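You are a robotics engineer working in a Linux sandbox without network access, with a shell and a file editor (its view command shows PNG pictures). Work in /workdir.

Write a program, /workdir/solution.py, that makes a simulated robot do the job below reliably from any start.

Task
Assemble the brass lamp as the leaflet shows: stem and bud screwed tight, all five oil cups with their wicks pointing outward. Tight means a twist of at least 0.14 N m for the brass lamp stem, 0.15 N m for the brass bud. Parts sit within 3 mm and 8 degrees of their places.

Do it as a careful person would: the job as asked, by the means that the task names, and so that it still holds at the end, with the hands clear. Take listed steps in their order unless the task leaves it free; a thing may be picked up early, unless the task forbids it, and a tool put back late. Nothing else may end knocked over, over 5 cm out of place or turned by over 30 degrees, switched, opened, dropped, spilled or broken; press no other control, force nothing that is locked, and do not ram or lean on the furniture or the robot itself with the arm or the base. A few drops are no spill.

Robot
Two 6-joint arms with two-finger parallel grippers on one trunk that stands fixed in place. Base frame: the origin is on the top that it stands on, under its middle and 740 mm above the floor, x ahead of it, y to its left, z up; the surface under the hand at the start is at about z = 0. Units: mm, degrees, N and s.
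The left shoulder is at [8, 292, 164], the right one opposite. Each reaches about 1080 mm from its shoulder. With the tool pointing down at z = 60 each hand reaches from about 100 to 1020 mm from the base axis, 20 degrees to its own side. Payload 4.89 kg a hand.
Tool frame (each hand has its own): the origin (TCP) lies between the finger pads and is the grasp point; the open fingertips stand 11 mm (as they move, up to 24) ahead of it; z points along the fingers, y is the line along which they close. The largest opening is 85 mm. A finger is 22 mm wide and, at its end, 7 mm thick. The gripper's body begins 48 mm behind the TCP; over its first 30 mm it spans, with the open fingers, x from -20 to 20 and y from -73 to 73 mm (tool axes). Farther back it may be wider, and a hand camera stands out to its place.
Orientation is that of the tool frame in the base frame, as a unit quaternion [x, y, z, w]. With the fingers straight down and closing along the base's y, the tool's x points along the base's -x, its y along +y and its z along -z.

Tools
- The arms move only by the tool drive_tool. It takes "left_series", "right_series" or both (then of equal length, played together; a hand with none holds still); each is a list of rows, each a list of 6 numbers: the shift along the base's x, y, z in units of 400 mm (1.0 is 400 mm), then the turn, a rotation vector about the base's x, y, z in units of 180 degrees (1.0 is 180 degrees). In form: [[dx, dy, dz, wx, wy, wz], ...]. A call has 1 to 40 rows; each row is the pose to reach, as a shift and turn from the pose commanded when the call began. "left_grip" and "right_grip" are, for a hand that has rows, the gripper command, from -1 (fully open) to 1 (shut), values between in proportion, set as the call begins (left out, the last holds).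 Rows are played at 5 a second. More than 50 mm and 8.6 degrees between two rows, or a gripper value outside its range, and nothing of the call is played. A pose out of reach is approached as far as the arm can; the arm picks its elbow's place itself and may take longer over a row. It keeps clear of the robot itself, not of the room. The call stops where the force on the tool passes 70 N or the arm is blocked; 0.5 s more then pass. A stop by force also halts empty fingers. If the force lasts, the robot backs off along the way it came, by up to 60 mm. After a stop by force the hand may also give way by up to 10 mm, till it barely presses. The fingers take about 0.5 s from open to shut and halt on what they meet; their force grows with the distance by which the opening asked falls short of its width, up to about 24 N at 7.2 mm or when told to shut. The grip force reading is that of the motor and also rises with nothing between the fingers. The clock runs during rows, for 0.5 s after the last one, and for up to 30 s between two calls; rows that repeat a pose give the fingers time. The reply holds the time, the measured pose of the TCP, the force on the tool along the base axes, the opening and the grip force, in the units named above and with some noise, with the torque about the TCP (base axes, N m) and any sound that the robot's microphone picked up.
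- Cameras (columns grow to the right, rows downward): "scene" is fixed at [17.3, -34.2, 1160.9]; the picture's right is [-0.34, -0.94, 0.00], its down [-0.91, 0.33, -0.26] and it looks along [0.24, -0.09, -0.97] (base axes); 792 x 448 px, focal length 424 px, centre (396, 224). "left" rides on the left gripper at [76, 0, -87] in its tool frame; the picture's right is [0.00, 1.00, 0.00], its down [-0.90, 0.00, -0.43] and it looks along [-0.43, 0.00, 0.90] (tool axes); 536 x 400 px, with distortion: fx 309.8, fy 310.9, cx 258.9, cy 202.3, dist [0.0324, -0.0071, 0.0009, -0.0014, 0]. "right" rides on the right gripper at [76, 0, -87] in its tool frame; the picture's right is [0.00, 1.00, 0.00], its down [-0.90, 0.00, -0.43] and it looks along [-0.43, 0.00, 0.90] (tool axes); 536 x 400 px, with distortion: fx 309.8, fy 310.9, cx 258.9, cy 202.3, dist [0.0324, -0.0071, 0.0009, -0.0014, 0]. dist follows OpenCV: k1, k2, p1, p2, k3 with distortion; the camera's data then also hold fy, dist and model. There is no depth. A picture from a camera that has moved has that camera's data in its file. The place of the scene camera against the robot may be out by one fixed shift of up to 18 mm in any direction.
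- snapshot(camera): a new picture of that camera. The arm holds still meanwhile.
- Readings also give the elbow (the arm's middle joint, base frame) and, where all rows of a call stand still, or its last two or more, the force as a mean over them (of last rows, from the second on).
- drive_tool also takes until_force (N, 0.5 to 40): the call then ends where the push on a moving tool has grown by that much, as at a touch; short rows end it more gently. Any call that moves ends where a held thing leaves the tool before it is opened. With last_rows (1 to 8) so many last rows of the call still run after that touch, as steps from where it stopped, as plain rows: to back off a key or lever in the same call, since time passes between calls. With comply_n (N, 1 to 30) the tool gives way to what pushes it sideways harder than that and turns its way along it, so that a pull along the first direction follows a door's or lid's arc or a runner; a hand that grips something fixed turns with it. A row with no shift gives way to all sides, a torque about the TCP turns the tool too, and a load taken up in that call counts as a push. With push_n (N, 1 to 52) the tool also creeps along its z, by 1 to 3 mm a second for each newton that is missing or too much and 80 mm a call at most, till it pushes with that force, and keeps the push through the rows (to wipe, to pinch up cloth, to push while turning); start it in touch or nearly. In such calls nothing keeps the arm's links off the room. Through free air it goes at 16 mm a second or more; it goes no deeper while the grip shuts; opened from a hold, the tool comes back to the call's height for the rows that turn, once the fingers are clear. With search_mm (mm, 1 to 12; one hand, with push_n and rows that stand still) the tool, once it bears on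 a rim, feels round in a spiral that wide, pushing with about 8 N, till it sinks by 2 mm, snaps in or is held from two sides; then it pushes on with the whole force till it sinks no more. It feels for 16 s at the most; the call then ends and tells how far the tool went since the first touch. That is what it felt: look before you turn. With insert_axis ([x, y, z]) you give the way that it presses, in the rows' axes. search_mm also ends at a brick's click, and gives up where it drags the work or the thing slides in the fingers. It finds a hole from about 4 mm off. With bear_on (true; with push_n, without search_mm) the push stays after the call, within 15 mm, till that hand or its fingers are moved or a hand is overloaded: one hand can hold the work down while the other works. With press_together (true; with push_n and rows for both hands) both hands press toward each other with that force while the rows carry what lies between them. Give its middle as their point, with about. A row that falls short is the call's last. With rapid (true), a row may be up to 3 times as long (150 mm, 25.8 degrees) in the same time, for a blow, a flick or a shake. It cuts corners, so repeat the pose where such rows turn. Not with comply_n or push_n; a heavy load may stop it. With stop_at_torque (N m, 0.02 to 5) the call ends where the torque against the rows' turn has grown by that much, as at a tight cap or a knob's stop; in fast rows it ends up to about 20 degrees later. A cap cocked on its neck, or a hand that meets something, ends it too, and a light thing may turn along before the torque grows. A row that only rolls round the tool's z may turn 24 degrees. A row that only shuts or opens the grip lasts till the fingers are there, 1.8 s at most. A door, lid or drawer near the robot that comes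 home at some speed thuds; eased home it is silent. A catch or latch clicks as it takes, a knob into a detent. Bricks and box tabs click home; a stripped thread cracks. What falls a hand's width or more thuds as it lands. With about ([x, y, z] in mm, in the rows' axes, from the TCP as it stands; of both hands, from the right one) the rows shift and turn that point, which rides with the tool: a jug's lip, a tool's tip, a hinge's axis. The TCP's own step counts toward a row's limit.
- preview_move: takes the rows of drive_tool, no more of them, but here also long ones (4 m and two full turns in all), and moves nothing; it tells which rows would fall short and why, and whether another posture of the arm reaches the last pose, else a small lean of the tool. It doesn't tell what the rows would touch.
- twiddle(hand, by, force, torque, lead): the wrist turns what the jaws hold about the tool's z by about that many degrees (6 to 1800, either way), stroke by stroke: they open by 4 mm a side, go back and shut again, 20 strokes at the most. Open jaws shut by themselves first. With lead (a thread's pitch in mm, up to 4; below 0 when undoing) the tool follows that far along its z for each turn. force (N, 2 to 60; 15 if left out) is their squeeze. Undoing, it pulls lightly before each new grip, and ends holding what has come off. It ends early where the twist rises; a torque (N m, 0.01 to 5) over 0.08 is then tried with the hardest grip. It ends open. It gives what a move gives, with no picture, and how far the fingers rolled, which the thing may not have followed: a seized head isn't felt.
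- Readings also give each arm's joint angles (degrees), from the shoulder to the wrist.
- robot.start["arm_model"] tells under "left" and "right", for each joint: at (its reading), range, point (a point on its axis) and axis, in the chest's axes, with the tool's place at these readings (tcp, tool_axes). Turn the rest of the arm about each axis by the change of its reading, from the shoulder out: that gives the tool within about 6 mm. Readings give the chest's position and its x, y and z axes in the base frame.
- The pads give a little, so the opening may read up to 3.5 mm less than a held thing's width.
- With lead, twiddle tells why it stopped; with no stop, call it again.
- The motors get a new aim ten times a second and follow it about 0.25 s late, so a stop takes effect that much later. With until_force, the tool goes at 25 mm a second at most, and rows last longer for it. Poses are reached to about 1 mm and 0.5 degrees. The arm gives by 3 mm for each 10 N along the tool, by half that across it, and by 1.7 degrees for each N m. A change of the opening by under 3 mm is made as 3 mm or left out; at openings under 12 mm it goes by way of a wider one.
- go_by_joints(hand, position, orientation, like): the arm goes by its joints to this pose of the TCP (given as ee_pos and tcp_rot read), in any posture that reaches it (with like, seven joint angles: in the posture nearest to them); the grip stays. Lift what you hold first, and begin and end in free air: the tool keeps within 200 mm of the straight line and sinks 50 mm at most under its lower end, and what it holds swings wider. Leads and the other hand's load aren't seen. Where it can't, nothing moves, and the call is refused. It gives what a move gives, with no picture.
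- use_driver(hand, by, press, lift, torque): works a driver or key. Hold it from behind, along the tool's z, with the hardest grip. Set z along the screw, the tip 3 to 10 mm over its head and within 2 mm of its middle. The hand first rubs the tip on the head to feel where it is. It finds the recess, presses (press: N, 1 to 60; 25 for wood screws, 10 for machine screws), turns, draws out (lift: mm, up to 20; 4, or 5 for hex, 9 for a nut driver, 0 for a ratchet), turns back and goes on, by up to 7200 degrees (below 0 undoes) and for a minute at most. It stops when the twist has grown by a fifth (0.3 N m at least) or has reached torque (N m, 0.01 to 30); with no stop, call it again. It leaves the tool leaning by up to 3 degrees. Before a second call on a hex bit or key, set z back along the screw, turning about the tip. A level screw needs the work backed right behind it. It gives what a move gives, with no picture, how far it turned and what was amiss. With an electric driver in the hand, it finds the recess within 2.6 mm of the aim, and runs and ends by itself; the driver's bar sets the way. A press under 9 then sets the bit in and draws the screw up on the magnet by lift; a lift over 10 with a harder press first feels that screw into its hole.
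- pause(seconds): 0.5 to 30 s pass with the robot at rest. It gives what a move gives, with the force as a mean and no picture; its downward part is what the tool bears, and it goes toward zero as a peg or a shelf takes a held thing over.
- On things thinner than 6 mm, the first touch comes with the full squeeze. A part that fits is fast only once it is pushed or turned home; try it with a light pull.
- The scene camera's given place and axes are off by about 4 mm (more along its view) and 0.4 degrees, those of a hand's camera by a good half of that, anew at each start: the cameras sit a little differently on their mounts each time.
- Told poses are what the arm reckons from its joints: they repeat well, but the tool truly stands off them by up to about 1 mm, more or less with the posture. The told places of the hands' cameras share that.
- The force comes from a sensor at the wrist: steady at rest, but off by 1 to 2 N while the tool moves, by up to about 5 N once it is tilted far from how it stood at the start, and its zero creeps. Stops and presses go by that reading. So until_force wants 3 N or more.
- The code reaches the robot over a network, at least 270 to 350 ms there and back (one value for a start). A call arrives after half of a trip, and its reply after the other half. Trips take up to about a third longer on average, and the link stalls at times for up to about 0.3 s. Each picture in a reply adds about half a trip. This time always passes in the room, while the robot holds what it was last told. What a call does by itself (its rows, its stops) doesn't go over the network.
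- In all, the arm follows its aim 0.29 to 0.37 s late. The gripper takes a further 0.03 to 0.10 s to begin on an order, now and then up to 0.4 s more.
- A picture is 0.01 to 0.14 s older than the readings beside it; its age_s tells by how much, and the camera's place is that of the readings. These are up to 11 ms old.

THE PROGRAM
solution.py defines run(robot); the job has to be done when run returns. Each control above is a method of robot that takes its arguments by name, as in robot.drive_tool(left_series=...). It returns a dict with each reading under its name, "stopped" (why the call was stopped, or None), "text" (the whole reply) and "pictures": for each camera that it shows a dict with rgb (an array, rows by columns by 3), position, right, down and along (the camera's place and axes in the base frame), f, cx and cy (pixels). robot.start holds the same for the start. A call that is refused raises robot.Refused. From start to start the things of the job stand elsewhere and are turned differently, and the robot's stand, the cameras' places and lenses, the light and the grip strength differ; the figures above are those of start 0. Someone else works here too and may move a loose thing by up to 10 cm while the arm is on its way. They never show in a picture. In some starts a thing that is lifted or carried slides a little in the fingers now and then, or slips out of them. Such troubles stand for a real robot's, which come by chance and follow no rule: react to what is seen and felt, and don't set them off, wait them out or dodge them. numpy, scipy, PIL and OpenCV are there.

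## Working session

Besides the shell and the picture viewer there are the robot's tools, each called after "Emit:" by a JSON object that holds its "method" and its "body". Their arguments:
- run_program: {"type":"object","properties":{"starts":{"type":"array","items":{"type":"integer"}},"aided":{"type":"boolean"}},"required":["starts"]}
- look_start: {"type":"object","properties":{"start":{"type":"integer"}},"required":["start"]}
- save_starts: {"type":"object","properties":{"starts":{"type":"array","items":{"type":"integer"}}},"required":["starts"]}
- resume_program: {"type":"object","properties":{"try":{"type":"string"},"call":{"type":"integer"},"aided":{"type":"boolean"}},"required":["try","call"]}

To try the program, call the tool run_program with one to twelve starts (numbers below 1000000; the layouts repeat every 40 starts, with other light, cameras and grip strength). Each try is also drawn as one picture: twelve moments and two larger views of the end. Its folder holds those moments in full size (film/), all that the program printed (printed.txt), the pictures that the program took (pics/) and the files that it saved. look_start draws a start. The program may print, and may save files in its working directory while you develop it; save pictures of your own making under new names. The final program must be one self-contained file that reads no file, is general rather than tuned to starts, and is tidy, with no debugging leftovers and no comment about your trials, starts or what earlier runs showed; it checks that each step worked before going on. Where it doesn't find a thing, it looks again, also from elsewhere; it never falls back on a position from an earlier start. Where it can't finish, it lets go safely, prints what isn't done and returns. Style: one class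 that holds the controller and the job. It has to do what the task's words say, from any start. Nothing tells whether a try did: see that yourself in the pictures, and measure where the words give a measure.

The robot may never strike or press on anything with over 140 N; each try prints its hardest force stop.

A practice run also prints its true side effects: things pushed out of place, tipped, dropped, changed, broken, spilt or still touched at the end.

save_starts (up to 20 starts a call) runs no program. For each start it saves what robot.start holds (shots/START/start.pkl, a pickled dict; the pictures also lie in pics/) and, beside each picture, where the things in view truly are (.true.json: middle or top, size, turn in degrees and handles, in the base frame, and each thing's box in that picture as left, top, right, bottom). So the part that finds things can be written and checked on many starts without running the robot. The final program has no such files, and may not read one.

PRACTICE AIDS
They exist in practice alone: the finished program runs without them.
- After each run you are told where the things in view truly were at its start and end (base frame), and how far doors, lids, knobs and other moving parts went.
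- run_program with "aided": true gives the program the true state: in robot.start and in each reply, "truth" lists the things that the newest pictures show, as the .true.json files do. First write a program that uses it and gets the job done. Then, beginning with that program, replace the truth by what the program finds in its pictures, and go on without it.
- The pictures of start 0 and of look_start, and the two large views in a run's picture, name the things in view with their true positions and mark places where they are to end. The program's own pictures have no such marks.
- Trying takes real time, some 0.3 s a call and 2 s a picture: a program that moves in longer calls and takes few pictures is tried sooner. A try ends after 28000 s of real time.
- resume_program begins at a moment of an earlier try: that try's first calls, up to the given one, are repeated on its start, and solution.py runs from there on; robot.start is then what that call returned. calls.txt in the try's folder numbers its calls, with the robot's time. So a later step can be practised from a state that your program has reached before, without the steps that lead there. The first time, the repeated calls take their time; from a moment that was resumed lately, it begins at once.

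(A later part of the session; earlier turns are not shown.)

```bash
cd /workdir && cat src/d_motion.py
```

```text
# ---------------------------------------------------------------- ways to hold a part

# For each family of grips: the height on the part at which the pads touch, the width there, the openings to come
# with, how far the fingertips may reach past that height, the headings of the jaws with how far their middle lies
# off the part's axis, and how much the family is disliked. A cup is taken across its bowl near the rim, along its
# spout, across its bowl near the bottom (where it lies upside down) or by its pin.
ALL_ROUND = [(angle, 0) for angle in range(0, 360, 15)]
BESIDE_SPOUT = [(angle, 0) for angle, _ in ALL_ROUND if abs(wrap(angle, 180)) <= 45]
GRIP_FAMILIES = {
    "stem": [(66, 30, (48,), (11, 6), ALL_ROUND, 0)],
    "bracket": [(20, 30, (48,), (6, 2), ALL_ROUND, 0)],
    "bud": [(20, 26, (44, 37), (11, 7, 3), ALL_ROUND, 0)],
    "cup": [(26, 42, (58, 51), (15, 10, 5), BESIDE_SPOUT, 0),
            (26, 51, (66, 60), (15, 10, 5), [(90, -4.5), (270, 4.5)], 12),
            (15, 42, (58, 51), (9, 6), BESIDE_SPOUT, 25),
            (5, 8, (24,), (4,), ALL_ROUND[::2], 40)],
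}


@functools.cache
def grips_for(kind):
    """The ways to hold a part, each with the tool's pose in the part's frame."""
    grips, top = [], shape_of(kind).skin[:, 2].max()
    for height, width, openings, bites, headings, dislike in GRIP_FAMILIES[kind]:
        for opening, bite, (angle, aside), pitch in itertools.product(openings, bites, headings, range(-180, 180, 15)):
            pose = turn(Z, angle) @ shift(0, aside, height) @ turn(Y, pitch) @ DOWN
            beside_spout = abs(wrap(angle, 180)) ** 2 / 300 if kind == "cup" and width == 42 else 0
            seen_end_on = 25 if kind == "bud" and 0 < pitch < 75 else 0
            grips.append(SimpleNamespace(
                pose=pose @ shift(0, 0, bite - fingertip(width)), width=width, opening=opening, pitch=pitch,
                advance=fingertip(width) - fingertip(opening), way=max(bite + top - height + 22, 60),
                cost=dislike + beside_spout + seen_end_on + (pitch / 15) ** 2 + bites[0] - bite + openings[0] - opening))
    return grips


def pushes_for(part, move, cost, room_distance):
    """The ways to set the shut fingers behind a part that is to make a move, in the form of grips."""
    points, pushes = carry(part.pose, part.shape.points), []
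    lane = shift(middle_of(part)[:2], points[:, 2].min()) @ turn(Z, heading(move))
    along, across, up = carry(invert(lane), points).T
    for aside, height, gap in itertools.product(range(-42, 43, 7), (5, 14, 25), (8, 13, 18, 26)):
        in_the_way = np.abs(across - aside) < 4
        if not (up[in_the_way] > height + 8).any():
            continue
        tip = lane @ shift(along[in_the_way].min() - gap, aside, height)
        if room_distance(carry(tip, 7 * BALL * (1, 1, 0)), part).min() > TIGHT[0]:
            pushes += [SimpleNamespace(
                pose=invert(part.pose) @ tip @ turn(Z, yaw) @ turn(Y, tilt) @ DOWN @ shift(0, 0, -fingertip(0)),
                opening=0, advance=0, way=60, move=move + (gap - 10) * unit(move),
                cost=cost + gap / 2 + height + 2 * abs(aside) + abs(wrap(yaw - 90, 180)) / 15)
                for yaw, tilt in itertools.product(range(0, 360, 30), range(-30, 31, 15))]
    return pushes


# ---------------------------------------------------------------- the job

PARTS = ("stem", "bracket", "bud") + ("cup",) * 5
THREADED, PITCH = ("stem", "bud"), 1.25
RUN_DOWN_TORQUE, FINAL_TORQUE = 0.2, 0.26
# Heights over its seat at which a part stands on the rim, is surely in the hole, and is as deep as it goes unturned.
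DEPTHS = {"stem": (11, 8.3, 5.3), "bracket": (35.6, 20, 0), "bud": (9.4, 7.3, 5.1), "cup": (11, 7, 0)}
FEELING = [radius * level(angle)[:2] for radius, angles in
           ((0, [0]), (1.3, (0, 180, 60, 240, 120, 300)), (2.4, range(30, 390, 40))) for angle in angles]

# The qualities of fit that are asked for, and how far things may be from where they are expected.
LIKELY, GOOD, SURE = 0.22, 0.3, 0.4
ON_TABLE, ON_THE_SPOT = np.array([0.1, 0.1, 4, 2, 2, 0.4]), np.array([2, 2, 2, 1, 1, 1])
GRIPPED, SLID = np.array([0.5, 1, 1.5, 1, 0.8, 0.25]), np.array([4, 6, 6, 5, 0.8, 3])
TABLE = (np.arange(-150, 800, 6), np.arange(-800, 800, 6), (10, 20, 30, 42))
OVERVIEW = [(300, 260, 20), (300, -80, 20), (300, -400, 20)]
NOOKS = [(80, -170, 20), (520, -330, 20), (200, -560, 20), (470, 0, 20), (100, 170, 20), (520, 330, 20), (200, 520, 20),
         (-60, -250, 20), (-60, 250, 20)]

LONGEST_ROW = 49.0
WORKSPACE = ((90, -560, -50), (650, 560, 300))
ROBOT_GAP, ROOM_GAP = 42.0, 25.0
END_CAP, LINK_GAPS = 25.0, (20, 20, 25, 22, 20, 10)
TIGHT = (1.5, 5.0)
PARKED = np.array([0.0, -5.0, 52.0, 47.0, 90.0, 0.0])
SWINGS = (0.0, 60.0)
# Ever wider sideways shifts for the first and the last leg of a route.
DETOURS = np.random.default_rng(0).normal(size=(90, 2, 2)) * 190 * np.linspace(0, 1, 90)[:, None, None] ** 0.4


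class LampAssembler:
    """Drives the two arms, keeps track of what stands on the table and assembles the lamp."""

    def __init__(self, robot):
        self.robot = robot
        self.reading = robot.start
        self.scenery, self.loose, self.unexplained = [], [], []
        self.lamp, self.tight_heading = None, None
        self.active, self.swing = HANDS[0], 0
        self.arms = {}
        for hand in HANDS:
            base = np.add(robot.start["chest position"], robot.start["arm_model"][hand]["point"][0])
            self.arms[hand] = SimpleNamespace(
                side=-np.sign(base[1]), base=base, grip=None, gripped=None, held=None, mishaps=[],
                mount=invert(self.tool(hand)) @ camera_pose(robot.start["pictures"][hand]), correction=np.eye(4), slack=3.0)

    # ------------------------------------------------------------ readings and plain moves

    def tool(self, hand):
        pose = shift(self.reading[hand + "_ee_pos"])
        pose[:3, :3] = Rotation.from_quat(self.reading[hand + "_tcp_rot"]).as_matrix()
        return pose

    def joints(self, hand):
        return np.delete(self.reading[hand + "_joint angles"], 2)

    def opening(self, hand):
        return self.reading[hand + "_opening"]

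    def force(self, hand):
        return np.array(self.reading[hand + "_contact_force"])

    def play(self, hand, poses, opening=None, **options):
        """One call of drive_tool; tells whether the hand got to the last pose."""
        start = self.tool(hand)
        options[hand + "_series"] = [[*((pose[:3, 3] - start[:3, 3]) / 400), *(rotation_between(start, pose) / 180)]
                                     for pose in poses]
        if opening is not None:
            options[hand + "_grip"] = float(np.clip(1 - 2 * opening / FULL_OPENING, -1, 1))
        self.reading = self.robot.drive_tool(**options)
        end = self.tool(hand)
        return (not self.reading["stopped"] and length(end[:3, 3] - poses[-1][:3, 3]) < 4
                and length(rotation_between(end, poses[-1])) < 2.5)

    def follow(self, hand, poses, **options):
        """Plays poses, and the way between them, in as many calls as they need."""
        poses = list(poses)
        while poses:
            start = self.tool(hand)
            poses[:1] = self.line(start, poses[0], LONGEST_ROW)
            count = len(list(itertools.takewhile(lambda pose: length(rotation_between(start, pose)) < 165, poses[:40])))
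            if not self.play(hand, poses[:count], **options):
                return False
            poses = poses[count:]
        return True

    @staticmethod
    def line(start, end, step):
        count = max(length(end[:3, 3] - start[:3, 3]) / step, length(rotation_between(start, end)) / 8, 1)
        return [blend(start, end, share) for share in np.linspace(0, 1, int(np.ceil(count)) + 1)[1:]]

    def rows(self, corners):
        """Poses along straight lines through the corners, from the first one to the last, which is repeated."""
        between = [pose for a, b in zip(corners, corners[1:]) if not np.allclose(a, b) for pose in self.line(a, b, LONGEST_ROW)]
        return [corners[0], *between, corners[-1]]

    def slide(self, hand, goal, step, **options):
        """Moves a hand along a straight line, by a step each row."""
        return self.follow(hand, self.line(self.tool(hand), goal, step) + [goal], **options)

    def set_jaws(self, hand, opening):
        self.play(hand, [self.tool(hand)] * 3, opening)

    # ------------------------------------------------------------ keeping clear

    def things(self, but=None):
        return [thing for thing in self.scenery + self.loose + [self.lamp] if thing and thing is not but]

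    def room_distance(self, points, but=None):
        """The distance from points to the table, the wall behind it and the things on it, exact up to 100 mm."""
        wall = max([thing.pose[0, 3] + LEAFLET_DEPTH + 45 for thing in self.scenery if thing.kind == "leaflet"] + [700])
        distance = np.minimum(points[..., 2], wall - points[..., 0])
        for thing in self.things(but):
            near = length(points - middle_of(thing)) < thing.shape.size + 100
            distance[near] = np.minimum(distance[near], thing_distance(thing, points[near]))
        return distance

    def room_gap(self, hand, joints, opening, held=None, but=None):
        """For each posture, how far the arm, the gripper and its load stay from everything in the room."""
        at = arm_points(self.arms[hand], joints)
        points = gripper_points(round(opening))
        if held:
            points = np.vstack([points, carry(held.pose, held.shape.points[::2])])
        gap = self.room_distance(carry(at.tool, points), but).min(1)
        links = arm_links(at)[3:]
        centres = np.stack([np.linspace(start - END_CAP * unit(end - start), end, 9, axis=1) for start, end, _ in links], 1)
        radii = np.add([radius for _, _, radius in links], LINK_GAPS)
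        return np.minimum(gap, (self.room_distance(centres, but).min(2) - radii).min(1))

    def robot_gap(self, hand, joints, opening, other_joints):
        """For each posture, how far the arm stays from its own root, the mast and the other arm."""
        at, other = arm_points(self.arms[hand], joints), arm_points(self.arms[OTHER[hand]], other_joints)
        links, counts = arm_links(at), (3, 8, 3, 8, 3, 3, 3)
        wide, half = 45 + 0.12 * opening, opening / 2
        balls = np.array([(0, 0, -65, 35), (0, wide, -60, 20), (0, -wide, -60, 20), (80, 0, -100, 30),
                          (0, half, -15, 18), (0, -half, -15, 18), (0, half, 10, 12), (0, -half, 10, 12)])
        centres = np.concatenate([np.linspace(start, end, count, axis=1) for (start, end, _), count in zip(links[2:], counts)]
                                 + [carry(at.tool, balls[:, :3])], 1)
        radii = np.hstack([np.repeat([radius for _, _, radius in links[2:]], counts), balls[:, 3]])
        other_arm = [(start, end, radius + 7) for start, end, radius in arm_links(other)]
        other_hand = [(*carry(other.tool[0], ends), 30) for ends in
                      ([(0, 45, -60), (0, 45, 10)], [(0, -45, -60), (0, -45, 10)], [(0, 0, -100), (80, 0, -100)])]
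        gaps = [(capsule_distance(centres, *link) - radii).min(1) for link in MAST + other_arm + other_hand]
        gaps += [(capsule_distance(centres[:, -17:], start[:, None], end[:, None], radius) - radii[-17:]).min(1)
                 for start, end, radius in links[:4]]
        return np.min(gaps, 0)

    def strain(self, hand, tools, opening, room, held=None, but=None):
        """How awkward each tool pose is, for each swing of the other arm; infinite where it can't be taken.

        Room is the least and the comfortable distance from the things around.
        """
        tools = np.reshape(tools, (-1, 4, 4))
        joints, good = arm_joints(self.arms[hand], tools)
        strain = np.full((len(SWINGS), len(tools)), np.inf)
        if good.any():
            gap = self.room_gap(hand, joints[good], opening, held, but)
            strain[:, good] = np.where(gap < room[0], np.inf, 15 * np.maximum(room[1] - gap, 0) / np.ptp(room))
            good = np.isfinite(strain[0])
        for k, swing in enumerate(SWINGS if good.any() else ()):
            gap = self.robot_gap(hand, joints[good], opening, self.parked(swing))
            strain[k, good] += np.where(gap < 18, np.inf, (np.maximum(52 - gap, 0) / 3) ** 2) + 8 * bool(swing)
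        for pose in self.arms[hand].mishaps:
            apart = length(tools[:, :3, 3] - pose[:3, 3]) / 40 + length((tools - pose)[:, :3, :3].reshape(-1, 9))
            strain += 60 * np.exp(-2 * apart ** 2)
        excess = joints[:, 0] / 2 - 25, np.abs(joints[:, 4] - 90) - 55, np.abs(joints[:, 5]) - 135
        return strain + np.maximum(excess, 0).sum(0)

    def route(self, hand, goal, opening):
        """Tool poses that lead to the goal by the joints, over or round whatever is in the way, or None."""
        start, held, routes = self.tool(hand), self.arms[hand].held, [(-np.inf, None)]
        low, high = sorted((start[2, 3], goal[2, 3]))
        heights = [min(high, 230), 0] + [height for height in (150, 210, 270, 340, 430, 540) if height > low + 20]
        for asides, height in sorted(itertools.product(DETOURS, heights), key=lambda way: bool(held) and way[1] > 300):
            ends = [shift(aside, max(height - pose[2, 3], 0)) @ pose for pose, aside in zip((start, goal), asides)]
            postures, reached = arm_joints(self.arms[hand], ends)
            if reached.all() or not (height or asides.any()):
                poses = self.rows([start, ends[0], *self.joint_line(hand, *postures), ends[1], goal])
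                routes.append((self.route_margin(hand, poses, opening), poses))
                if routes[-1][0] >= 0:
                    break
        margin, poses = max(routes, key=lambda entry: entry[0])
        if margin <= -10:
            return None
        return self.lowered(hand, poses, opening) if held else poses

    def lowered(self, hand, poses, opening):
        """A route for a hand with a load: between its ends as near the table as is safe, so that nothing falls far."""
        held, places = self.arms[hand].held, np.array(poses)[:, :2, 3]
        heights = carry(np.array(poses) @ held.pose, held.shape.points)[..., 2].min(1)
        for reach, lowest in itertools.product((50, 100, 160), (55, 95)):
            ceilings = [heights[end] + extra - 2 * np.maximum(length(places - places[end]) - reach, 0)
                        for end, extra in ((0, 0), (-1, 30))]
            drops = np.maximum(heights - np.maximum(np.maximum(*ceilings), lowest), 0)
            low = self.rows([shift(0, 0, -drop) @ pose for drop, pose in zip(drops, poses)])
            if self.route_margin(hand, low, opening) > -4:
                return low
        return poses

    def joint_line(self, hand, first, last):
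        """The tool's poses, a row apart, between two postures."""
        fine = arm_points(self.arms[hand], np.linspace(first, last, 120)).tool
        turned = np.degrees(Rotation.from_matrix(fine[1:, :3, :3] @ fine[:-1, :3, :3].transpose(0, 2, 1)).magnitude())
        rows = np.cumsum(np.maximum(length(np.diff(fine[:, :3, 3], axis=0)) / 42, turned / 7.2))
        return fine[np.searchsorted(rows, np.linspace(0, rows[-1], int(rows[-1]) + 2)[1:-1]) + 1]

    def route_margin(self, hand, poses, opening):
        """How much room a route has to spare; near its ends it may be as tight as the poses it joins."""
        dense = np.array([pose for a, b in zip(poses, poses[1:]) for pose in (a, blend(a, b, 0.5))])
        joints, reached = arm_joints(self.arms[hand], dense)
        if not reached[2:].all():
            return -np.inf
        room = self.room_gap(hand, joints, opening, self.arms[hand].held)
        robot = self.robot_gap(hand, joints, opening, self.joints(OTHER[hand]))
        from_start, to_goal = (length(dense[:, :2, 3] - dense[end, :2, 3]) for end in (0, -1))
        spare = room - np.minimum(ROOM_GAP, np.minimum(room[0] + from_start / 4, room[-1] + to_goal / 4) - 1)
        robot -= np.minimum(ROBOT_GAP, np.minimum(robot[0] + from_start / 8, robot[-1] + to_goal / 8) - 4)
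        return min(np.where(room < 8, 10 * spare, spare).min(), robot.min())

    def travel(self, hand, goal, opening=None):
        """Moves a hand through free air; tells whether it got there, and remembers the goal if it didn't.

        A load may hang otherwise than thought, so it is carried gently and lifted clear of what it touches.
        """
        poses = self.route(hand, goal, max(opening or 0, self.opening(hand)))
        guard = {"until_force": 12} if self.arms[hand].held else {}
        if poses and self.follow(hand, poses, opening=opening, **guard):
            return True
        self.arms[hand].mishaps.append(goal)
        if poses and self.still_holds(hand):
            self.lift(hand)
        return False

    def lift(self, hand):
        self.slide(hand, shift(0, 0, 45) @ self.tool(hand), 5, until_force=12)

    @staticmethod
    def parked(swing):
        return PARKED + (swing, 0, 0, 0, 0, 0)

    def is_parked(self, hand, swing):
        return np.abs(self.joints(hand) - self.parked(swing))[:5].max() < 4

    def park(self, hand, swing=0.0):
        """Raises an arm out of the other's way, swung toward the middle by so many degrees."""
        for _ in range(3):
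            joints = self.parked(swing)
            joints[5] = np.clip(self.joints(hand)[5], -100, 100)
            if self.is_parked(hand, swing) or self.travel(hand, arm_points(self.arms[hand], joints).tool[0]):
                return True
            self.slide(hand, shift(0, 0, 30) @ self.tool(hand) @ shift(0, 0, -30), 5, until_force=10)
        return False

    def visit(self, hand, swing, goal, opening):
        """Takes a hand to a pose after the other arm has made room, with one of the SWINGS."""
        other = OTHER[hand]
        if not self.is_parked(other, SWINGS[swing]):
            if not (self.park(self.active) and self.park(OTHER[self.active]) and self.park(other, SWINGS[swing])):
                return False
        self.active, self.swing = hand, swing
        return self.travel(hand, goal, opening)
```

```bash
cd /workdir && sed -n 1,300p src/e_job.py
```

```text
    # ------------------------------------------------------------ looking

    def look(self, hand):
        """A view from a hand's camera, with the robot's own parts masked."""
        arm, other = self.arms[hand], OTHER[hand]
        picture = self.robot.snapshot(camera=hand)["pictures"][hand]
        view = make_view(picture, camera_pose(picture) @ arm.correction, arm.slack)
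        view.arm, view.tool = arm, camera_pose(picture) @ invert(arm.mount)
        links = (MAST + arm_links(arm_points(arm, self.joints(hand)))[:6]
                 + arm_links(arm_points(self.arms[other], self.joints(other))))
        hide(view, [carry(view.tool, block) for block in finger_blocks(self.opening(hand))]
             + [np.vstack([start + radius * BALL, end + radius * BALL]) for start, end, radius in links])
        return view

    def outlooks(self, hand, spot, distance, dips, but):
        """Tool poses from which a hand's camera sees a spot: their bearings, postures and costs for each swing."""
        arm, sights, tools = self.arms[hand], grid(distance * np.array([1, 1.35]), range(0, 360, 20), dips), []
        for reach, bearing, dip in sights:
            camera = shift(spot) @ turn(Z, bearing + 90) @ turn(X, 90 + dip) @ shift(0, 0, -reach) @ turn(X, -8)
            tools.append(camera @ invert(arm.mount))
        tools = np.array(tools)
        joints = arm_joints(arm, tools)[0]
        probes = spot + np.array([0 * X, X, -X, Y, -Y]) * distance / 12
        rays = np.linspace(probes, carry(tools, [arm.mount[:3, 3]]), 24, axis=2)[:, :, 2:]
        blocked = self.room_distance(rays, but) < 3
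        for start, end, radius in (MAST + arm_links(arm_points(arm, joints))[:6]
                                   + arm_links(arm_points(self.arms[OTHER[hand]], self.parked(0)))[:4]):
            blocked |= capsule_distance(rays, start.reshape(-1, 1, 1, 3), end.reshape(-1, 1, 1, 3), radius) < 10
        costs = 60 * blocked.any(2).mean(1) + 40 * (sights[:, 0] / distance - 1) + np.abs(sights[:, 2] - dips[0]) / 3
        return SimpleNamespace(hand=hand, tools=tools, joints=joints, bearings=sights[:, 1],
                               costs=costs + self.strain(hand, tools, FULL_OPENING, (20, 35)))

    def look_round(self, spot, distance, count, dips=(58, 70, 45, 32), hands=HANDS, but=None):
        """Views of a spot from several sides."""
        choices, views = [self.outlooks(hand, np.array(spot, float), distance, dips, but) for hand in hands], []
        for _ in range(count + 4):
            costs = np.array([choice.costs + 14 * (choice.hand != self.active)
                              + (np.abs(choice.joints - self.joints(choice.hand)) * (1, 1, 1, 1, 1, 0.6)).max(1) / 15
                              for choice in choices])
            which, swing, index = np.unravel_index(costs.argmin(), costs.shape)
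            if len(views) == count or np.isinf(costs.min()):
                break
            choice = choices[which]
            if self.visit(choice.hand, swing, choice.tools[index], FULL_OPENING):
                views.append(self.look(choice.hand))
            for other in choices:
                apart = np.abs(wrap(other.bearings - choice.bearings[index]))
                other.costs += np.maximum(60 - apart, 0) + np.maximum(min(320 / count, 120) - apart, 0) / 4
        return views

    def locate_lamp(self, views):
        """Updates the lamp's pose, also if it has been moved; tells whether the views show it."""
        lamp = track(self.lamp, views, ON_TABLE, 2)
        if lamp.quality < GOOD:
            moved = find_lamp(lamp.kind, views, lamp.pose[:3, 3], 120)
            lamp = moved if moved.quality > 1.25 * lamp.quality else lamp
        if lamp.quality > LIKELY:
            self.lamp = make_thing(lamp.kind, lamp.pose)
        return lamp.quality > LIKELY

    def calibrate(self, hand):
        """Finds how a camera really sits on its hand, from views of the foot from four sides."""
        arm = self.arms[hand]
        for _ in range(3):
            views = self.look_round(middle_of(self.lamp), 250, 4, (70, 58), (hand,))
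            if len(views) > 2 and self.locate_lamp(views):
                foot = fit(self.lamp, [altered(view, slack=0.5) for view in views], (0.1, 0.1, 1, 30, 30, 0.1),
                           (6, 5, 4, 3, 2, 2, 1.5, 1, 1, 1), shift(self.lamp.pose[:2, 3], 0), (0.2, 0.2, 0.2, 3, 3, 3))
                if foot.quality > GOOD:
                    self.lamp, arm.correction, arm.slack = make_thing(foot.kind, foot.pose), foot.mount_error, 0.5
                    return

    def unmounted(self):
        """The kinds of the parts that are still to go on the lamp, in their order."""
        mounted = [kind for kind, _ in self.lamp.kind] if self.lamp else []
        return [kind for k, kind in enumerate(PARTS) if PARTS[:k].count(kind) >= mounted.count(kind)]

    def unfound(self):
        found = [part.kind for part in self.loose]
        return [kind for kind in dict.fromkeys(self.unmounted()) if found.count(kind) < self.unmounted().count(kind)]

    def take_stock(self, views):
        """Forgets the loose parts that the views show to be gone, and looks for new ones on the table and on the lamp."""
        self.loose = [part for part in self.loose if brass_share(part, views) > 0.5]
        self.discover(views, TABLE, (-2, 26))
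        if self.unfound():
            seat = SEAT_HEIGHTS[self.unfound()[0]]
            above = (*(self.lamp.pose[:2, 3:] + np.arange(-96, 97, 6)), seat + np.array([-5, 10, 25, 40]))
            self.discover(views, above, (seat - 25, seat + 30))

    def discover(self, views, axes, floors):
        """Recognises the missing parts that show within a grid."""
        tried = []
        while self.unfound() and len(tried) < 20:
            shown = [screened(view, self.things()) for view in views]
            spots = [spot for spot in brass_spots(shown, axes) if all(length(spot - old) > 12 for old in tried)]
            if not spots:
                break
            for spot in spots:
                near = best_views(shown, spot)
                if len(near) > 1 and self.unfound() and all(thing_distance(part, spot) > 12 for part in self.loose):
                    part = max((recognise(kind, near, spot, max(14, 0.4 * shape_of(kind).size), floors)
                                for kind in self.unfound()), key=lambda thing: thing.evidence)
                    if part.evidence > (10 if part.quality > GOOD else 20):
                        self.loose.append(make_thing(part.kind, part.pose))
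                    else:
                        self.unexplained.append(spot)
            tried += spots

    def survey(self, dips):
        """Looks the whole table over from high up; tells whether the lamp's foot is there."""
        views = [screened(view, []) for spot in OVERVIEW for view in self.look_round(spot, 500, 2, dips)]
        lamps = (find_lamp(self.lamp.kind if self.lamp else (("foot", 0),), best_views(views, spot), spot, 50)
                 for spot in brass_spots(views, TABLE)[:3] if best_views(views, spot))
        lamp = next((lamp for lamp in lamps if lamp.quality > LIKELY), None)
        if lamp:
            self.lamp = make_thing(lamp.kind, lamp.pose)
            for hand in (self.active, OTHER[self.active]):
                if self.arms[hand].slack > 1:
                    self.calibrate(hand)
            for view in views:
                view.pose, view.slack = view.tool @ view.arm.mount @ view.arm.correction, view.arm.slack + 0.7
            self.scenery = find_flat("board", views, 2) + find_flat("leaflet", views, 1)
            self.take_stock(views)
        return lamp is not None

    def look_about(self, spot):
        """Looks for parts round a spot on the table."""
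        views = self.look_round(spot, 330, 3, (50, 35, 65))
        if views and length(spot - self.lamp.pose[:3, 3]) < 200:
            self.locate_lamp(views)
        if views:
            self.take_stock(views)

    def forget(self, part):
        self.loose = [other for other in self.loose if other is not part]

    def examine(self, part):
        """A part's pose from two close views, or None; a weak fit counts only where it bears out what was thought."""
        middle, floor = middle_of(part), carry(part.pose, part.shape.points)[:, 2].min()
        views = self.look_round(middle, 150 + 0.8 * part.shape.size, 2, but=part)
        if len(views) < 2:
            return None
        if length((middle - self.lamp.pose[:3, 3])[:2]) < 100:
            self.locate_lamp([screened(view, [part]) for view in views])
        views = [screened(view, self.things(part), part) for view in views]
        seen = recognise(part.kind, views, middle, 14, (max(floor - 12, -2), floor + 10), part)
        expected = length(middle_of(seen) - middle) < 10 and length(seen.pose[:3, 2] - part.pose[:3, 2]) < 0.2
        if seen.quality > (LIKELY if expected else GOOD):
            return make_thing(seen.kind, seen.pose)
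        for view in views:
            view.arm.mishaps.append(view.tool)
        return None

    def find(self, kind):
        """A loose part of a kind, freshly examined; where it is missing, the search widens step by step.

        It takes in the part's last place, any brass that wasn't recognised, the whole table and its nooks.
        """
        places, visited = [None] + NOOKS + [None], []
        for _ in range(len(places) + 20):
            part = next((part for part in self.loose if part.kind == kind), None)
            self.unexplained = [spot for spot in self.unexplained if all(length(spot - old) > 30 for old in visited)]
            if part:
                seen = self.examine(part)
                self.forget(part)
                if seen:
                    self.loose.insert(0, seen)
                    return seen
                self.look_about(middle_of(part))
            elif self.unexplained and len(visited) < 8:
                visited.append(self.unexplained.pop())
                self.look_about(visited[-1])
            elif not places:
                break
            elif spot := places.pop(0):
                self.look_about(spot)
            else:
                self.survey((60, 72) if places else (50, 80))
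        return None

    # ------------------------------------------------------------ planning

    def lamp_seats(self, held):
        """The poses in which a held part may go on the lamp."""
        if held.kind == "cup":
            return [self.lamp.pose @ seat_of("cup", socket) for socket in range(5) if ("cup", socket) not in self.lamp.kind]
        yaws = range(-180, 180, 72 if held.kind == "bracket" else 30)
        return [shift(self.lamp.pose[:2, 3], SEAT_HEIGHTS[held.kind]) @ turn(Z, yaw) for yaw in yaws]

    def table_seats(self, held):
        """Poses on free parts of the table, as near to upright as the grip on a held part allows."""
        spots, grip = grid(range(170, 440, 30), range(-330, 331, 30), [15]), invert(held.pose)
        free = np.min([thing_distance(thing, spots) for thing in self.things()], 0)
        spots = spots[np.argsort(length(spots - (300, 0, 0)) / 20 - np.minimum(free, held.shape.size + 45))[:3]]
        pitch = lean(grip @ DOWN)
        attitude = turn(unit(np.cross(Z, grip[:3, 2])), max(pitch - np.clip(pitch / 2, 50, 62), 0))
        attitude[2, 3] = -carry(attitude, held.shape.points)[:, 2].min()
        return [shift(spot[:2], 0) @ turn(Z, yaw) @ attitude for spot in spots for yaw in range(0, 360, 45)]

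    def seat_strain(self, hand, grip, tools):
        """How awkward it is, for each swing, to come down to each tool pose, let go and draw back."""
        ways = [tools @ shift(0, 0, grip.advance), tools @ shift(0, 0, -25), tools @ shift(0, 0, -grip.way),
                shift(0, 0, 25) @ tools, shift(0, 0, 75) @ tools]
        return self.strain(hand, ways, grip.opening, TIGHT).reshape(len(SWINGS), len(ways), -1).max(1)

    def plan(self, part, grips, seats_for=None, limit=np.inf):
        """The easiest way to take hold of a part and to bring it to one of the seats, or None."""
        tools = part.pose @ np.array([grip.pose for grip in grips])
        tilts, options = lean(tools @ DOWN), []
        for hand in HANDS:
            joints, good = arm_joints(self.arms[hand], tools)
            costs = (tilts / 15) ** 2 + np.abs(joints[:, 5]) / 40 + 5 * (hand != self.active) + [grip.cost for grip in grips]
            options += [(costs[k], k, hand) for k in np.flatnonzero(good & (tilts < 68))]
        best = SimpleNamespace(cost=limit, hand=None)
        for cost, k, hand in sorted(options):
            if cost >= best.cost - 3:
                break
            grip = grips[k]
            way = np.array([tools[k] @ shift(0, 0, z) for z in (grip.advance, -12, -25, -37, -49, -grip.way)])
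            fingers = carry(way, gripper_points(grip.opening))
            if fingers[..., 2].min() < TIGHT[0] or thing_distance(part, fingers).min() < (1 if grip.opening else 3):
                continue
            onward = ([shift(0, 0, 20) @ way[3]] if grip.opening
                      else [shift(grip.move * share) @ way[0] for share in (0.3, 0.6, 1)])
            cost += 2 * max(10 - thing_distance(self.lamp, fingers).min(), 0)
            costs = cost + self.strain(hand, [*way, *onward], grip.opening, TIGHT, but=part).max(1)
            if seats_for and costs.min() < best.cost:
                seats = np.array(seats_for(make_thing(part.kind, invert(grip.pose))))
                costs = costs + self.seat_strain(hand, grip, seats @ grip.pose).min(1)
            if costs.min() < best.cost:
                best = SimpleNamespace(cost=costs.min(), hand=hand, swing=costs.argmin(), grip=grip, seats_for=seats_for)
        return best if best.hand else None

    def choose_seat(self, hand, seats_for):
        """The seat that is easiest for the part as it is really held, or None."""
        arm = self.arms[hand]
        if not self.still_holds(hand):
            return None
        seats = np.array(seats_for(arm.held))
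        tools = seats @ invert(arm.held.pose)
        costs = self.seat_strain(hand, arm.grip, tools)[self.swing] + length(arm_joints(arm, tools)[0] - self.joints(hand)) / 30
        return seats[costs.argmin()] if np.isfinite(costs.min()) else None

    def ways_out(self, part):
        """The short moves along the table that a part is free to make, each with how cramped it leaves the part."""
        directions = np.array([level(angle) for angle in range(0, 360, 15)])
        moves = directions * (55 if part.kind == "cup" else 30)
        points = carry(part.pose, part.shape.points[::3]) + 4 * Z
        free = self.room_distance(points + np.linspace(moves / 3, moves, 3)[:, :, None], part).min((0, 2)) > 0.5
        halo = (points[::2, None] + 20 * directions[::4]).reshape(-1, 3)
        costs = -12 * np.minimum(self.room_distance(halo + moves[:, None], part), 15).mean(1)
        for link in MAST + [link for arm in self.arms.values() for link in arm_links(arm_points(arm, PARKED))[:2]]:
            costs -= np.minimum(capsule_distance(middle_of(part) + moves, *link), 130)
        astray = np.maximum(box_distance(middle_of(part) + moves, *WORKSPACE), 0)
        free &= astray <= max(box_distance(middle_of(part), *WORKSPACE), 0)
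        costs += 2 * astray
        return [(moves[k], costs[k] - costs.min()) for k in np.argsort(costs) if free[k]]

    # ------------------------------------------------------------ handling

    def reach_for(self, part, plan, doubt):
        """Brings the open jaws round a part, after a last look at it; tells whether they got there."""
        hand, grip = plan.hand, plan.grip
        if not self.visit(hand, plan.swing, part.pose @ grip.pose @ shift(0, 0, -grip.way), grip.opening):
            return False
        self.arms[hand].grip = grip
        view = screened(self.look(hand), [thing for thing in self.things() if length(middle_of(thing) - middle_of(part)) > 8])
        seen = fit(part, [view], doubt, expected=part.pose)
        goal = (seen if seen.quality > LIKELY else part).pose @ grip.pose
        if seen.quality > LIKELY:
            if self.follow(hand, [goal @ shift(0, 0, -grip.way)] * 2) and self.slide(hand, goal, 4, until_force=6):
                return True
            self.slide(hand, goal @ shift(0, 0, -grip.way), 10)
        self.arms[hand].mishaps.append(goal)
        return False

    def note_released(self, hand):
        """Counts the part that a hand held as loose again, on whatever is below it."""
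        arm = self.arms[hand]
        pose = self.tool(hand) @ arm.held.pose
        while (gap := self.room_distance(carry(pose, arm.held.shape.points)).min()) > 3:
            pose = shift(0, 0, -min(gap, 50) / 2) @ pose
        self.loose.insert(0, make_thing(arm.held.kind, pose))
        arm.held = None

    def still_holds(self, hand):
        if self.arms[hand].held and self.opening(hand) < 3:
            self.note_released(hand)
        return self.arms[hand].held is not None

    def let_go(self, hand):
        """Opens the jaws and draws back."""
        grip = self.arms[hand].grip
        if self.arms[hand].held:
            self.note_released(hand)
        self.set_jaws(hand, grip.opening)
        self.slide(hand, self.tool(hand) @ shift(0, 0, -grip.way), 12)

    def track_held(self, hand, view):
```

```bash
cd /workdir && sed -n 300,600p src/e_job.py
```

```text
    def track_held(self, hand, view):
        """Updates how the part sits in the jaws; tells whether the view shows that.

        One picture says little about the distance along the line of sight, so that is kept unless the part has slid.
        """
        arm = self.arms[hand]
        sight = middle_of(arm.gripped) - arm.mount[:3, 3]
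        frame = turn(Y, heading(sight[[2, 0]]))
        view = screened(view, [self.lamp], make_thing(arm.held.kind, view.tool @ arm.held.pose))
        view = altered(view, pose=invert(view.tool @ frame) @ view.pose, slack=0.1)
        gripped = make_thing(arm.gripped.kind, invert(frame) @ arm.gripped.pose)
        held = fit(gripped, [view], GRIPPED, (2, 1.5, 1, 1, 1, 1), gripped.pose)
        if held.quality < SURE:
            slid = track(gripped, [view], SLID, 8)
            if slid.quality > GOOD and slid.evidence > 1.5 * max(held.evidence, 0) + 10:
                held, arm.gripped = slid, make_thing(slid.kind, frame @ slid.pose)
        if held.quality > LIKELY:
            arm.held = make_thing(held.kind, frame @ held.pose)
        return held.quality > LIKELY

    def pick(self, part, plan):
        """Grips a part and lifts it off; tells whether it is in the jaws."""
        hand, arm = plan.hand, self.arms[plan.hand]
        if not self.reach_for(part, plan, ON_THE_SPOT):
            return False
        self.set_jaws(hand, 0)
        tool = self.tool(hand)
        if -5 < self.opening(hand) - plan.grip.width < 3:
            self.forget(part)
            arm.held = arm.gripped = make_thing(part.kind, invert(plan.grip.pose))
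            self.slide(hand, shift(0, 0, 18 if lean(part.pose) < 15 else 5) @ tool, 3, until_force=12)
            if not self.reading["stopped"]:
                self.slide(hand, self.tool(hand) @ shift(0, 0, -45), 5, until_force=12)
            if not self.still_holds(hand) or not self.reading["stopped"]:
                return self.still_holds(hand)
            self.slide(hand, tool, 2, until_force=5)
        arm.mishaps.append(tool)
        self.let_go(hand)
        return False

    def push(self, part):
        """Pushes a part into the open with the shut fingers; tells whether there was a way to."""
        best = SimpleNamespace(cost=np.inf, grip=None)
        for move, cost in self.ways_out(part):
            if cost < best.cost and (pushes := pushes_for(part, move, cost, self.room_distance)):
                best = self.plan(part, pushes, None, best.cost) or best
        if best.grip and self.reach_for(part, best, ON_THE_SPOT):
            self.arms[best.hand].mishaps.append(self.tool(best.hand))
            self.slide(best.hand, shift(best.grip.move) @ self.tool(best.hand), 3, until_force=6)
            self.slide(best.hand, shift(-4 * unit(best.grip.move)) @ self.tool(best.hand), 3)
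            self.let_go(best.hand)
            self.forget(part)
            self.look_about(middle_of(part) + best.grip.move)
        return best.grip is not None

    def sight_seat(self, hand, seat):
        """From one picture, the tool pose that puts the held part on the lamp's seat nearest to a given one, or None."""
        if not (self.still_holds(hand) and self.track_held(hand, view := self.look(hand))):
            return None
        held = self.arms[hand].held
        view = screened(view, [make_thing(held.kind, view.tool @ held.pose)])
        before = self.lamp.pose
        if not self.locate_lamp([view]):
            return None
        seat = shift(self.lamp.pose[:3, 3] - before[:3, 3]) @ seat
        seat = min(self.lamp_seats(held), key=lambda other: length((other - seat)[:3].ravel()))
        return seat @ invert(held.pose)

    def touch_down(self, hand, goal, offset, above, force):
        """Lowers the held part beside its goal till it touches; gives where the tool stopped, from the goal."""
        raised = shift(self.tool(hand)[:2, 3] - goal[:2, 3], above) @ goal
        self.follow(hand, self.line(self.tool(hand), raised, 6) + [shift(offset, above) @ goal] * 2)
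        if self.still_holds(hand):
            self.slide(hand, shift(offset, -3) @ goal, 1.5, until_force=force)
        return self.tool(hand)[:3, 3] - goal[:3, 3]

    def feel_rim(self, hand, goal):
        """The goal as corrected by a touch on the rim, or None where the rim isn't met about where it should be.

        The touch tells what the picture can't: how far along the line of sight the part sits in the jaws.
        """
        arm = self.arms[hand]
        rim, sight = DEPTHS[arm.held.kind][0], goal[:3, :3] @ unit(middle_of(arm.held) - arm.mount[:3, 3])
        error = self.touch_down(hand, goal, 4.5 * unit(goal[:2, 1]), rim + 12, 4)[2] - rim
        along = (error - np.clip(error, -1.2, 1.2)) * sight[2] / (sight[2] ** 2 + 0.1)
        return shift(along * sight[:2], error) @ goal if self.still_holds(hand) and abs(error) < 7 else None

    def insert(self, hand, goal, free):
        """Lowers the held part by feel, given the force read in free air; tells whether it went in.

        Where it meets the rim it tries again close by: first the way that the rim pushes it, then round the lowest touch.
        """
        rim, entered, home = DEPTHS[self.arms[hand].held.kind]
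        offsets, heights, pushes = list(FEELING), [rim], 0
        while offsets and len(heights) < len(FEELING) + 5 and pushes < 3:
            offset = offsets.pop(0)
            *here, height = self.touch_down(hand, goal, offset, heights[-1] + 4, 4 + 2 * pushes)
            aside = (self.force(hand) - free)[:2]
            if entered <= height < min(heights) - 0.7:
                offsets = [here + step for step in FEELING]
            if height < entered or length(aside) > 1.2:
                offsets.insert(0, offset + 0.6 * aside / max(length(aside), 1.5))
            heights.append(height)
            pushes += height < entered
            if not (self.still_holds(hand) and home + 2 < height < rim + 3):
                break
        return self.still_holds(hand) and heights[-1] < entered

    def set_in(self, hand, seat):
        """From above a seat, brings the held part into it by sight and by feel; tells whether it went in."""
        goal = self.sight_seat(hand, seat)
        if goal is None or length((self.tool(hand) - goal)[:2, 3]) > 15:
            return False
        self.slide(hand, shift(0, 0, (self.tool(hand) - goal)[2, 3]) @ goal, 5)
        if not (self.still_holds(hand)
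                and self.slide(hand, shift(0, 0, DEPTHS[self.arms[hand].held.kind][0] + 12) @ goal, 5, until_force=6)):
            return False
        goal, free = self.sight_seat(hand, seat), self.force(hand)
        goal = None if goal is None else self.feel_rim(hand, goal)
        return goal is not None and self.insert(hand, goal, free)

    def put_on_lamp(self, hand):
        """Carries the held part to the lamp and sets it in its seat; tells whether the hand is empty."""
        for _ in range(3):
            seat = self.choose_seat(hand, self.lamp_seats)
            if seat is None:
                break
            clear = self.lamp.shape.skin[:, 2].max() + 18 - seat[2, 3]
            if self.travel(hand, shift(0, 0, clear) @ seat @ invert(self.arms[hand].held.pose)):
                if self.set_in(hand, seat):
                    self.let_go(hand)
                else:
                    self.lift(hand)
        return not self.still_holds(hand)

    def put_down(self, hand):
        """Sets the held part on a free part of the table, or else on what is below it."""
        arm = self.arms[hand]
        for _ in range(3):
            seat = self.choose_seat(hand, self.table_seats)
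            if seat is None or self.travel(hand, shift(0, 0, 45) @ seat @ invert(arm.held.pose)):
                break
        if self.still_holds(hand):
            height = carry(self.tool(hand) @ arm.held.pose, arm.held.shape.points)[:, 2].min()
            self.slide(hand, shift(0, 0, -height - 5) @ self.tool(hand), 2, until_force=4)
            self.let_go(hand)

    def bring(self, part):
        """Takes a part to the lamp or, where no grip allows that, to a better place and attitude on the table.

        Tells whether anything could be tried.
        """
        grips = grips_for(part.kind)
        plan = self.plan(part, grips, self.lamp_seats, 120)
        if not plan or plan.cost > 70:
            plan = self.plan(part, grips, self.table_seats, plan.cost - 30 if plan else np.inf) or plan
        if (not plan or plan.cost - plan.grip.cost > 85) and middle_of(part)[2] < 60 and self.push(part):
            return True
        if plan and self.pick(part, plan):
            self.track_held(plan.hand, self.look(plan.hand))
            if plan.seats_for == self.table_seats or not self.put_on_lamp(plan.hand):
                self.put_down(plan.hand)
        return plan is not None

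    def twiddle(self, hand, angle, torque):
        """Turns what is between the jaws; tells whether the twist rose to the torque."""
        self.reading = self.robot.twiddle(hand=hand, by=angle, force=20, torque=torque, lead=np.copysign(PITCH, angle))
        return "twist" in (self.reading["stopped"] or "")

    def screw(self, part, undo):
        """Screws down a part that stands on its thread, or undoes one that is cocked; tells whether it came tight."""
        upright = make_thing(part.kind, shift(self.lamp.pose[:2, 3], part.pose[2, 3]))
        known = self.loose
        self.loose = [upright if other is part else other for other in known]
        plan = self.plan(upright, [grip for grip in grips_for(part.kind) if grip.pitch == 0])
        tight = False
        if plan and self.reach_for(upright, plan, (0.1, 0.1, 1, 0.7, 0.7, 1)):
            if undo:
                self.twiddle(plan.hand, -900, 2 * FINAL_TORQUE)
            elif tight := any(self.twiddle(plan.hand, 900, RUN_DOWN_TORQUE) for _ in range(3)):
                self.twiddle(plan.hand, 90, FINAL_TORQUE)
            self.let_go(plan.hand)
        self.loose = known
        return tight

    # ------------------------------------------------------------ the steps

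    def misfit(self, part):
        """For the nearest free seat: its socket, and how far the part is aside, above and turned from it."""
        sockets = [k for k in range(5 if part.kind == "cup" else 1) if (part.kind, k) not in self.lamp.kind]
        offsets = {k: invert(self.lamp.pose @ seat_of(part.kind, k)) @ part.pose for k in sockets}
        socket = min(sockets, key=lambda k: length(offsets[k][:3, 3]))
        offset = offsets[socket]
        turned = length(rotation_between(np.eye(4), offset)) if part.kind == "cup" else lean(offset)
        return SimpleNamespace(socket=socket, aside=length(offset[:2, 3]), above=offset[2, 3], turned=turned)

    def mount(self, kind):
        """Puts one more part on the lamp, looking after each move at what came of it; tells whether it sits."""
        turns, tight = 0, kind not in THREADED
        for attempt in range(1, 20):
            part = self.find(kind)
            if not part:
                break
            off = self.misfit(part)
            if off.aside < 2.5 and abs(off.above) < 2 and off.turned < 5 and tight:
                yaw = heading((part if kind == "bracket" else self.lamp).pose[:3, 0])
                self.lamp = make_thing(self.lamp.kind + ((kind, off.socket),), shift(self.lamp.pose[:3, 3]) @ turn(Z, yaw))
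                self.tight_heading = yaw if kind == "bud" else self.tight_heading
                self.loose = sorted(self.loose[1:], key=lambda other: length(middle_of(other) - self.lamp.pose[:3, 3]))
                return True
            if kind in THREADED and off.aside < 4 and off.above < DEPTHS[kind][1] + 1 and off.turned < 10 and turns < 3:
                tight, turns = self.screw(part, undo=tight), turns + 1
            else:
                turns, tight = 0, kind not in THREADED
                if not self.bring(part):
                    self.loose.append(self.loose.pop(0))
                if attempt % 7 == 0:
                    self.loose = [other for other in self.loose if other.kind == kind]
                    self.survey((72, 60))
        return False

    def inspect(self):
        """Looks the finished lamp over; what no longer sits right or may have been turned loose counts as loose again."""
        views = self.look_round(self.lamp.pose[:3, 3] + 140 * Z, 240, 3)
        if not views or not self.locate_lamp(views):
            return
        for place in self.lamp.kind:
            seat = self.lamp.pose @ seat_of(*place)
            part, wrong = make_thing(place[0], seat), False
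            if part.kind == "bud":
                wrong = wrap(heading(seat[:3, 0]) - self.tight_heading, SPINS["bracket"]) > 2
            elif part.kind == "cup":
                part = track(part, views, (3, 3, 8, 2, 2, 2))
                wrong = (part.quality < LIKELY or length((part.pose - seat)[:3, 3]) > 3
                         or length(rotation_between(seat, part.pose)) > 6.5)
            if wrong:
                self.lamp = make_thing(tuple(other for other in self.lamp.kind if other != place), self.lamp.pose)
                self.loose.insert(0, make_thing(part.kind, part.pose))

    def assemble(self):
        for hand in HANDS:
            self.slide(hand, shift(0, 0, max(400 - self.tool(hand)[2, 3], 0)) @ self.tool(hand), 45)
        if not any(self.survey(dips) for dips in ((72, 60), (60, 72), (50, 80))):
            return
        for _ in range(3):
            if not all(map(self.mount, self.unmounted())):
                return
            self.inspect()
            if not self.unmounted():
                return

    def finish(self):
        """Leaves the hands empty and clear, and says what isn't done."""
        if self.unmounted():
            print("Not done; still to go on the lamp:", ", ".join(self.unmounted()))
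        else:
            print("The lamp is assembled.")
        self.put_down(self.active)
        for hand in (self.active, OTHER[self.active]):
            self.park(hand)


def run(robot):
    assembler = LampAssembler(robot)
    try:
        assembler.assemble()
    except robot.Refused as refusal:
        print("The robot refused a move:", refusal)
    finally:
        assembler.finish()
```

```bash
cd /workdir && grep -l "travel.*False" runs/036_*/trace.txt; cat dev/trace.py | head -80; ls runs/036_start113
```

```text
runs/036_start110/trace.txt
runs/036_start113/trace.txt
runs/036_start117/trace.txt
runs/036_start118/trace.txt
runs/036_start119/trace.txt
runs/036_start121/trace.txt
import pickle, time, resource, traceback
np.set_printoptions(precision=1, suppress=True, linewidth=200)
TR = SimpleNamespace(file=None, depth=0, c=None, truth=[], log=[], drop=None)
def _desc(x):
    if isinstance(x, SimpleNamespace):
        if hasattr(x, 'shape') and hasattr(x, 'kind'):
            k = x.kind if isinstance(x.kind, str) else 'lamp%d' % len(x.kind)
            return '%s%s lean %.1f yaw %.1f' % (k, x.pose[:3, 3], lean(x.pose), heading(x.pose[:3, 0])) + (' q %.2f e %.0f' % (x.quality, x.evidence) if hasattr(x, 'quality') else '') + _vs(x)
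        if hasattr(x, 'grip') and hasattr(x.grip, 'move'): return 'push(%s sw%d cost %.0f move %s)' % (x.hand, x.swing, x.cost, x.grip.move)
        if hasattr(x, 'grip'): return 'plan(%s sw%d cost %.0f pitch %d w%d op%d %s)' % (x.hand, x.swing, x.cost, x.grip.pitch, x.grip.width, x.grip.opening, getattr(x.seats_for, '__name__', ''))
        if hasattr(x, 'aside'): return 'socket %d aside %.1f above %.1f turned %.1f' % (x.socket, x.aside, x.above, x.turned)
        if hasattr(x, 'lens'): return 'view'
    if isinstance(x, np.ndarray): return 'pose%s tilt %.0f' % (x[:3, 3], lean(x @ DOWN)) if x.shape == (4, 4) else str(x)
    if isinstance(x, list): return '[%d]' % len(x)
    if isinstance(x, float): return '%.1f' % x
    if isinstance(x, tuple) and x and isinstance(x[0], tuple): return 'lamp%d' % len(x)
    if isinstance(x, tuple): return '(' + ','.join(map(_desc, x)) + ')'
    return getattr(x, '__name__', str(x))
def _vs(x):
    k = x.kind if isinstance(x.kind, str) else 'foot'
    c = [t for t in TR.truth if t['name'].endswith(k) and 'foot_top_z' in t]
    if not c or k in ('leaflet', 'board') or x.pose[2, 2] < -0.5 and length(x.pose[:2, 3]) < 60: return ''
    t = min(c, key=lambda t: length(np.subtract(t['centre'], middle_of(x))))
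    if t['tilt'] > 8: return ' <truth %s tilt %d>' % (t['centre'], t['tilt'])
    p = shift(t['centre'][0], t['centre'][1], t['foot_top_z'][0]) @ turn(Z, t['yaw']-90) @ shift({'cup': -4.5, 'bracket': -6.4}.get(k, 0), 0, 0)
    return ' <err %s%s>' % (x.pose[:3, 3]-p[:3, 3], ' %.0f' % wrap(heading(x.pose[:3, 0])-heading(p[:3, 0]), x.shape.spin) if k in SPINS else '')
def _say(text):
    TR.file.write('%4.0f %4.0f %s%s\n' % (TR.c.reading['time'] if TR.c else 0, time.process_time(), ' '*TR.depth, text)); TR.file.flush()
def _wrap(owner, name, enter=False, args=True, quiet=False, extra=None):
    f = owner[name] if isinstance(owner, dict) else getattr(owner, name)
    @functools.wraps(f)
    def g(*a, **k):
        shown = ', '.join(_desc(x) for x in a if not isinstance(x, LampAssembler)) if args else ''
        if enter: _say('> %s %s' % (name, shown))
        TR.depth += enter
        try: r = f(*a, **k)
        finally: TR.depth -= enter
        if not (quiet and r): _say('%s %s= %s%s' % (name, '' if enter else '(%s) ' % shown, _desc(r), ' ' + extra(*a) if extra else ''))
        return r
    if isinstance(owner, dict): owner[name] = g
    else: setattr(owner, name, g)
def _state(c, hand, *_):
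    r = c.reading
    return '| %s F %s op %.1f %s' % (r[hand+'_ee_pos'], r[hand+'_contact_force'], c.opening(hand), (r['stopped'] or '')[-50:]) + ''.join(' ' + l for l in r['text'].split('\n') if 'sound' in l or 'heard' in l or 'rolled' in l)
for _n in ('survey', 'track_held', 'calibrate', 'find', 'examine', 'bring', 'pick', 'put_on_lamp', 'put_down', 'screw', 'mount', 'inspect', 'take_stock', 'look_about', 'insert', 'reach_for', 'push', 'feel_rim'):
    if hasattr(LampAssembler, _n): _wrap(LampAssembler, _n, enter=True)
for _n in ('plan', 'misfit', 'sight_seat', 'choose_seat', 'touch_down'): _wrap(LampAssembler, _n, args=False)
for _n in ('twiddle', 'set_jaws'): _wrap(LampAssembler, _n, extra=_state)
for _n in ('play', 'travel'): _wrap(LampAssembler, _n, quiet=True, extra=_state)
_wrap(LampAssembler, 'route', quiet=True)
for _n in ('recognise', 'track', 'find_lamp'): _wrap(globals(), _n, args=False)
_look, _init, _fit = LampAssembler.look, LampAssembler.__init__, fit
def fit(*a, **k):
    r = _fit(*a, **k)
    if sys._getframe(1).f_code.co_name in ('reach_for', 'calibrate', 'find_flat', 'track_held'): _say('fit = ' + _desc(r) + (' mount %s %s' % (r.mount_error[:3, 3], rotation_between(np.eye(4), r.mount_error)*10) if len(a) > 5 else ''))
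    return r
import sys
class _Robot:
    def __init__(s, robot): s.r = robot
    def __getattr__(s, n): return getattr(s.r, n)
    def snapshot(s, **k):
        r = s.r.snapshot(**k); TR.truth = r.get('truth', []); TR.last = r['pictures'][k['camera']]; return r
def _look2(c, hand):
    v = _look(c, hand); p = dict(TR.last); p['rgb'] = cv2.imencode('.png', p['rgb'])[1]; arm = c.arms[hand]
    bare = lambda t: t and (t.kind, t.pose)
    pickle.dump(dict(cam=hand, tag=sys._getframe(1).f_code.co_name, pic=p, truth=TR.truth, reading={k: x for k, x in c.reading.items() if k not in ('truth', 'pictures')}, mount=arm.mount, corr=arm.correction, slack=arm.slack,
                     lamp=bare(c.lamp), loose=[bare(t) for t in c.loose], scenery=[bare(t) for t in c.scenery], held=bare(arm.held)), TR.pics); TR.pics.flush()
    _say('look #%d %s %s' % (TR.count, hand, _desc(v.tool))); TR.count += 1
    return v
def _init2(c, robot):
    TR.file, TR.pics, TR.count = open('trace.txt', 'w'), open('looks.pkl', 'wb'), 0
    _init(c, _Robot(robot)); TR.c = c
LampAssembler.look, LampAssembler.__init__ = _look2, _init2
_run = run
def run(robot):
    try: _run(robot)
    except Exception: _say(traceback.format_exc()); raise
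    finally: print('cpu %.0f s, %.0f MB, %d looks' % (time.process_time(), resource.getrusage(0).ru_maxrss/1e3, TR.count))
calls.txt
film
film.png
looks.pkl
pics
printed.txt
solution.py
trace.txt
```

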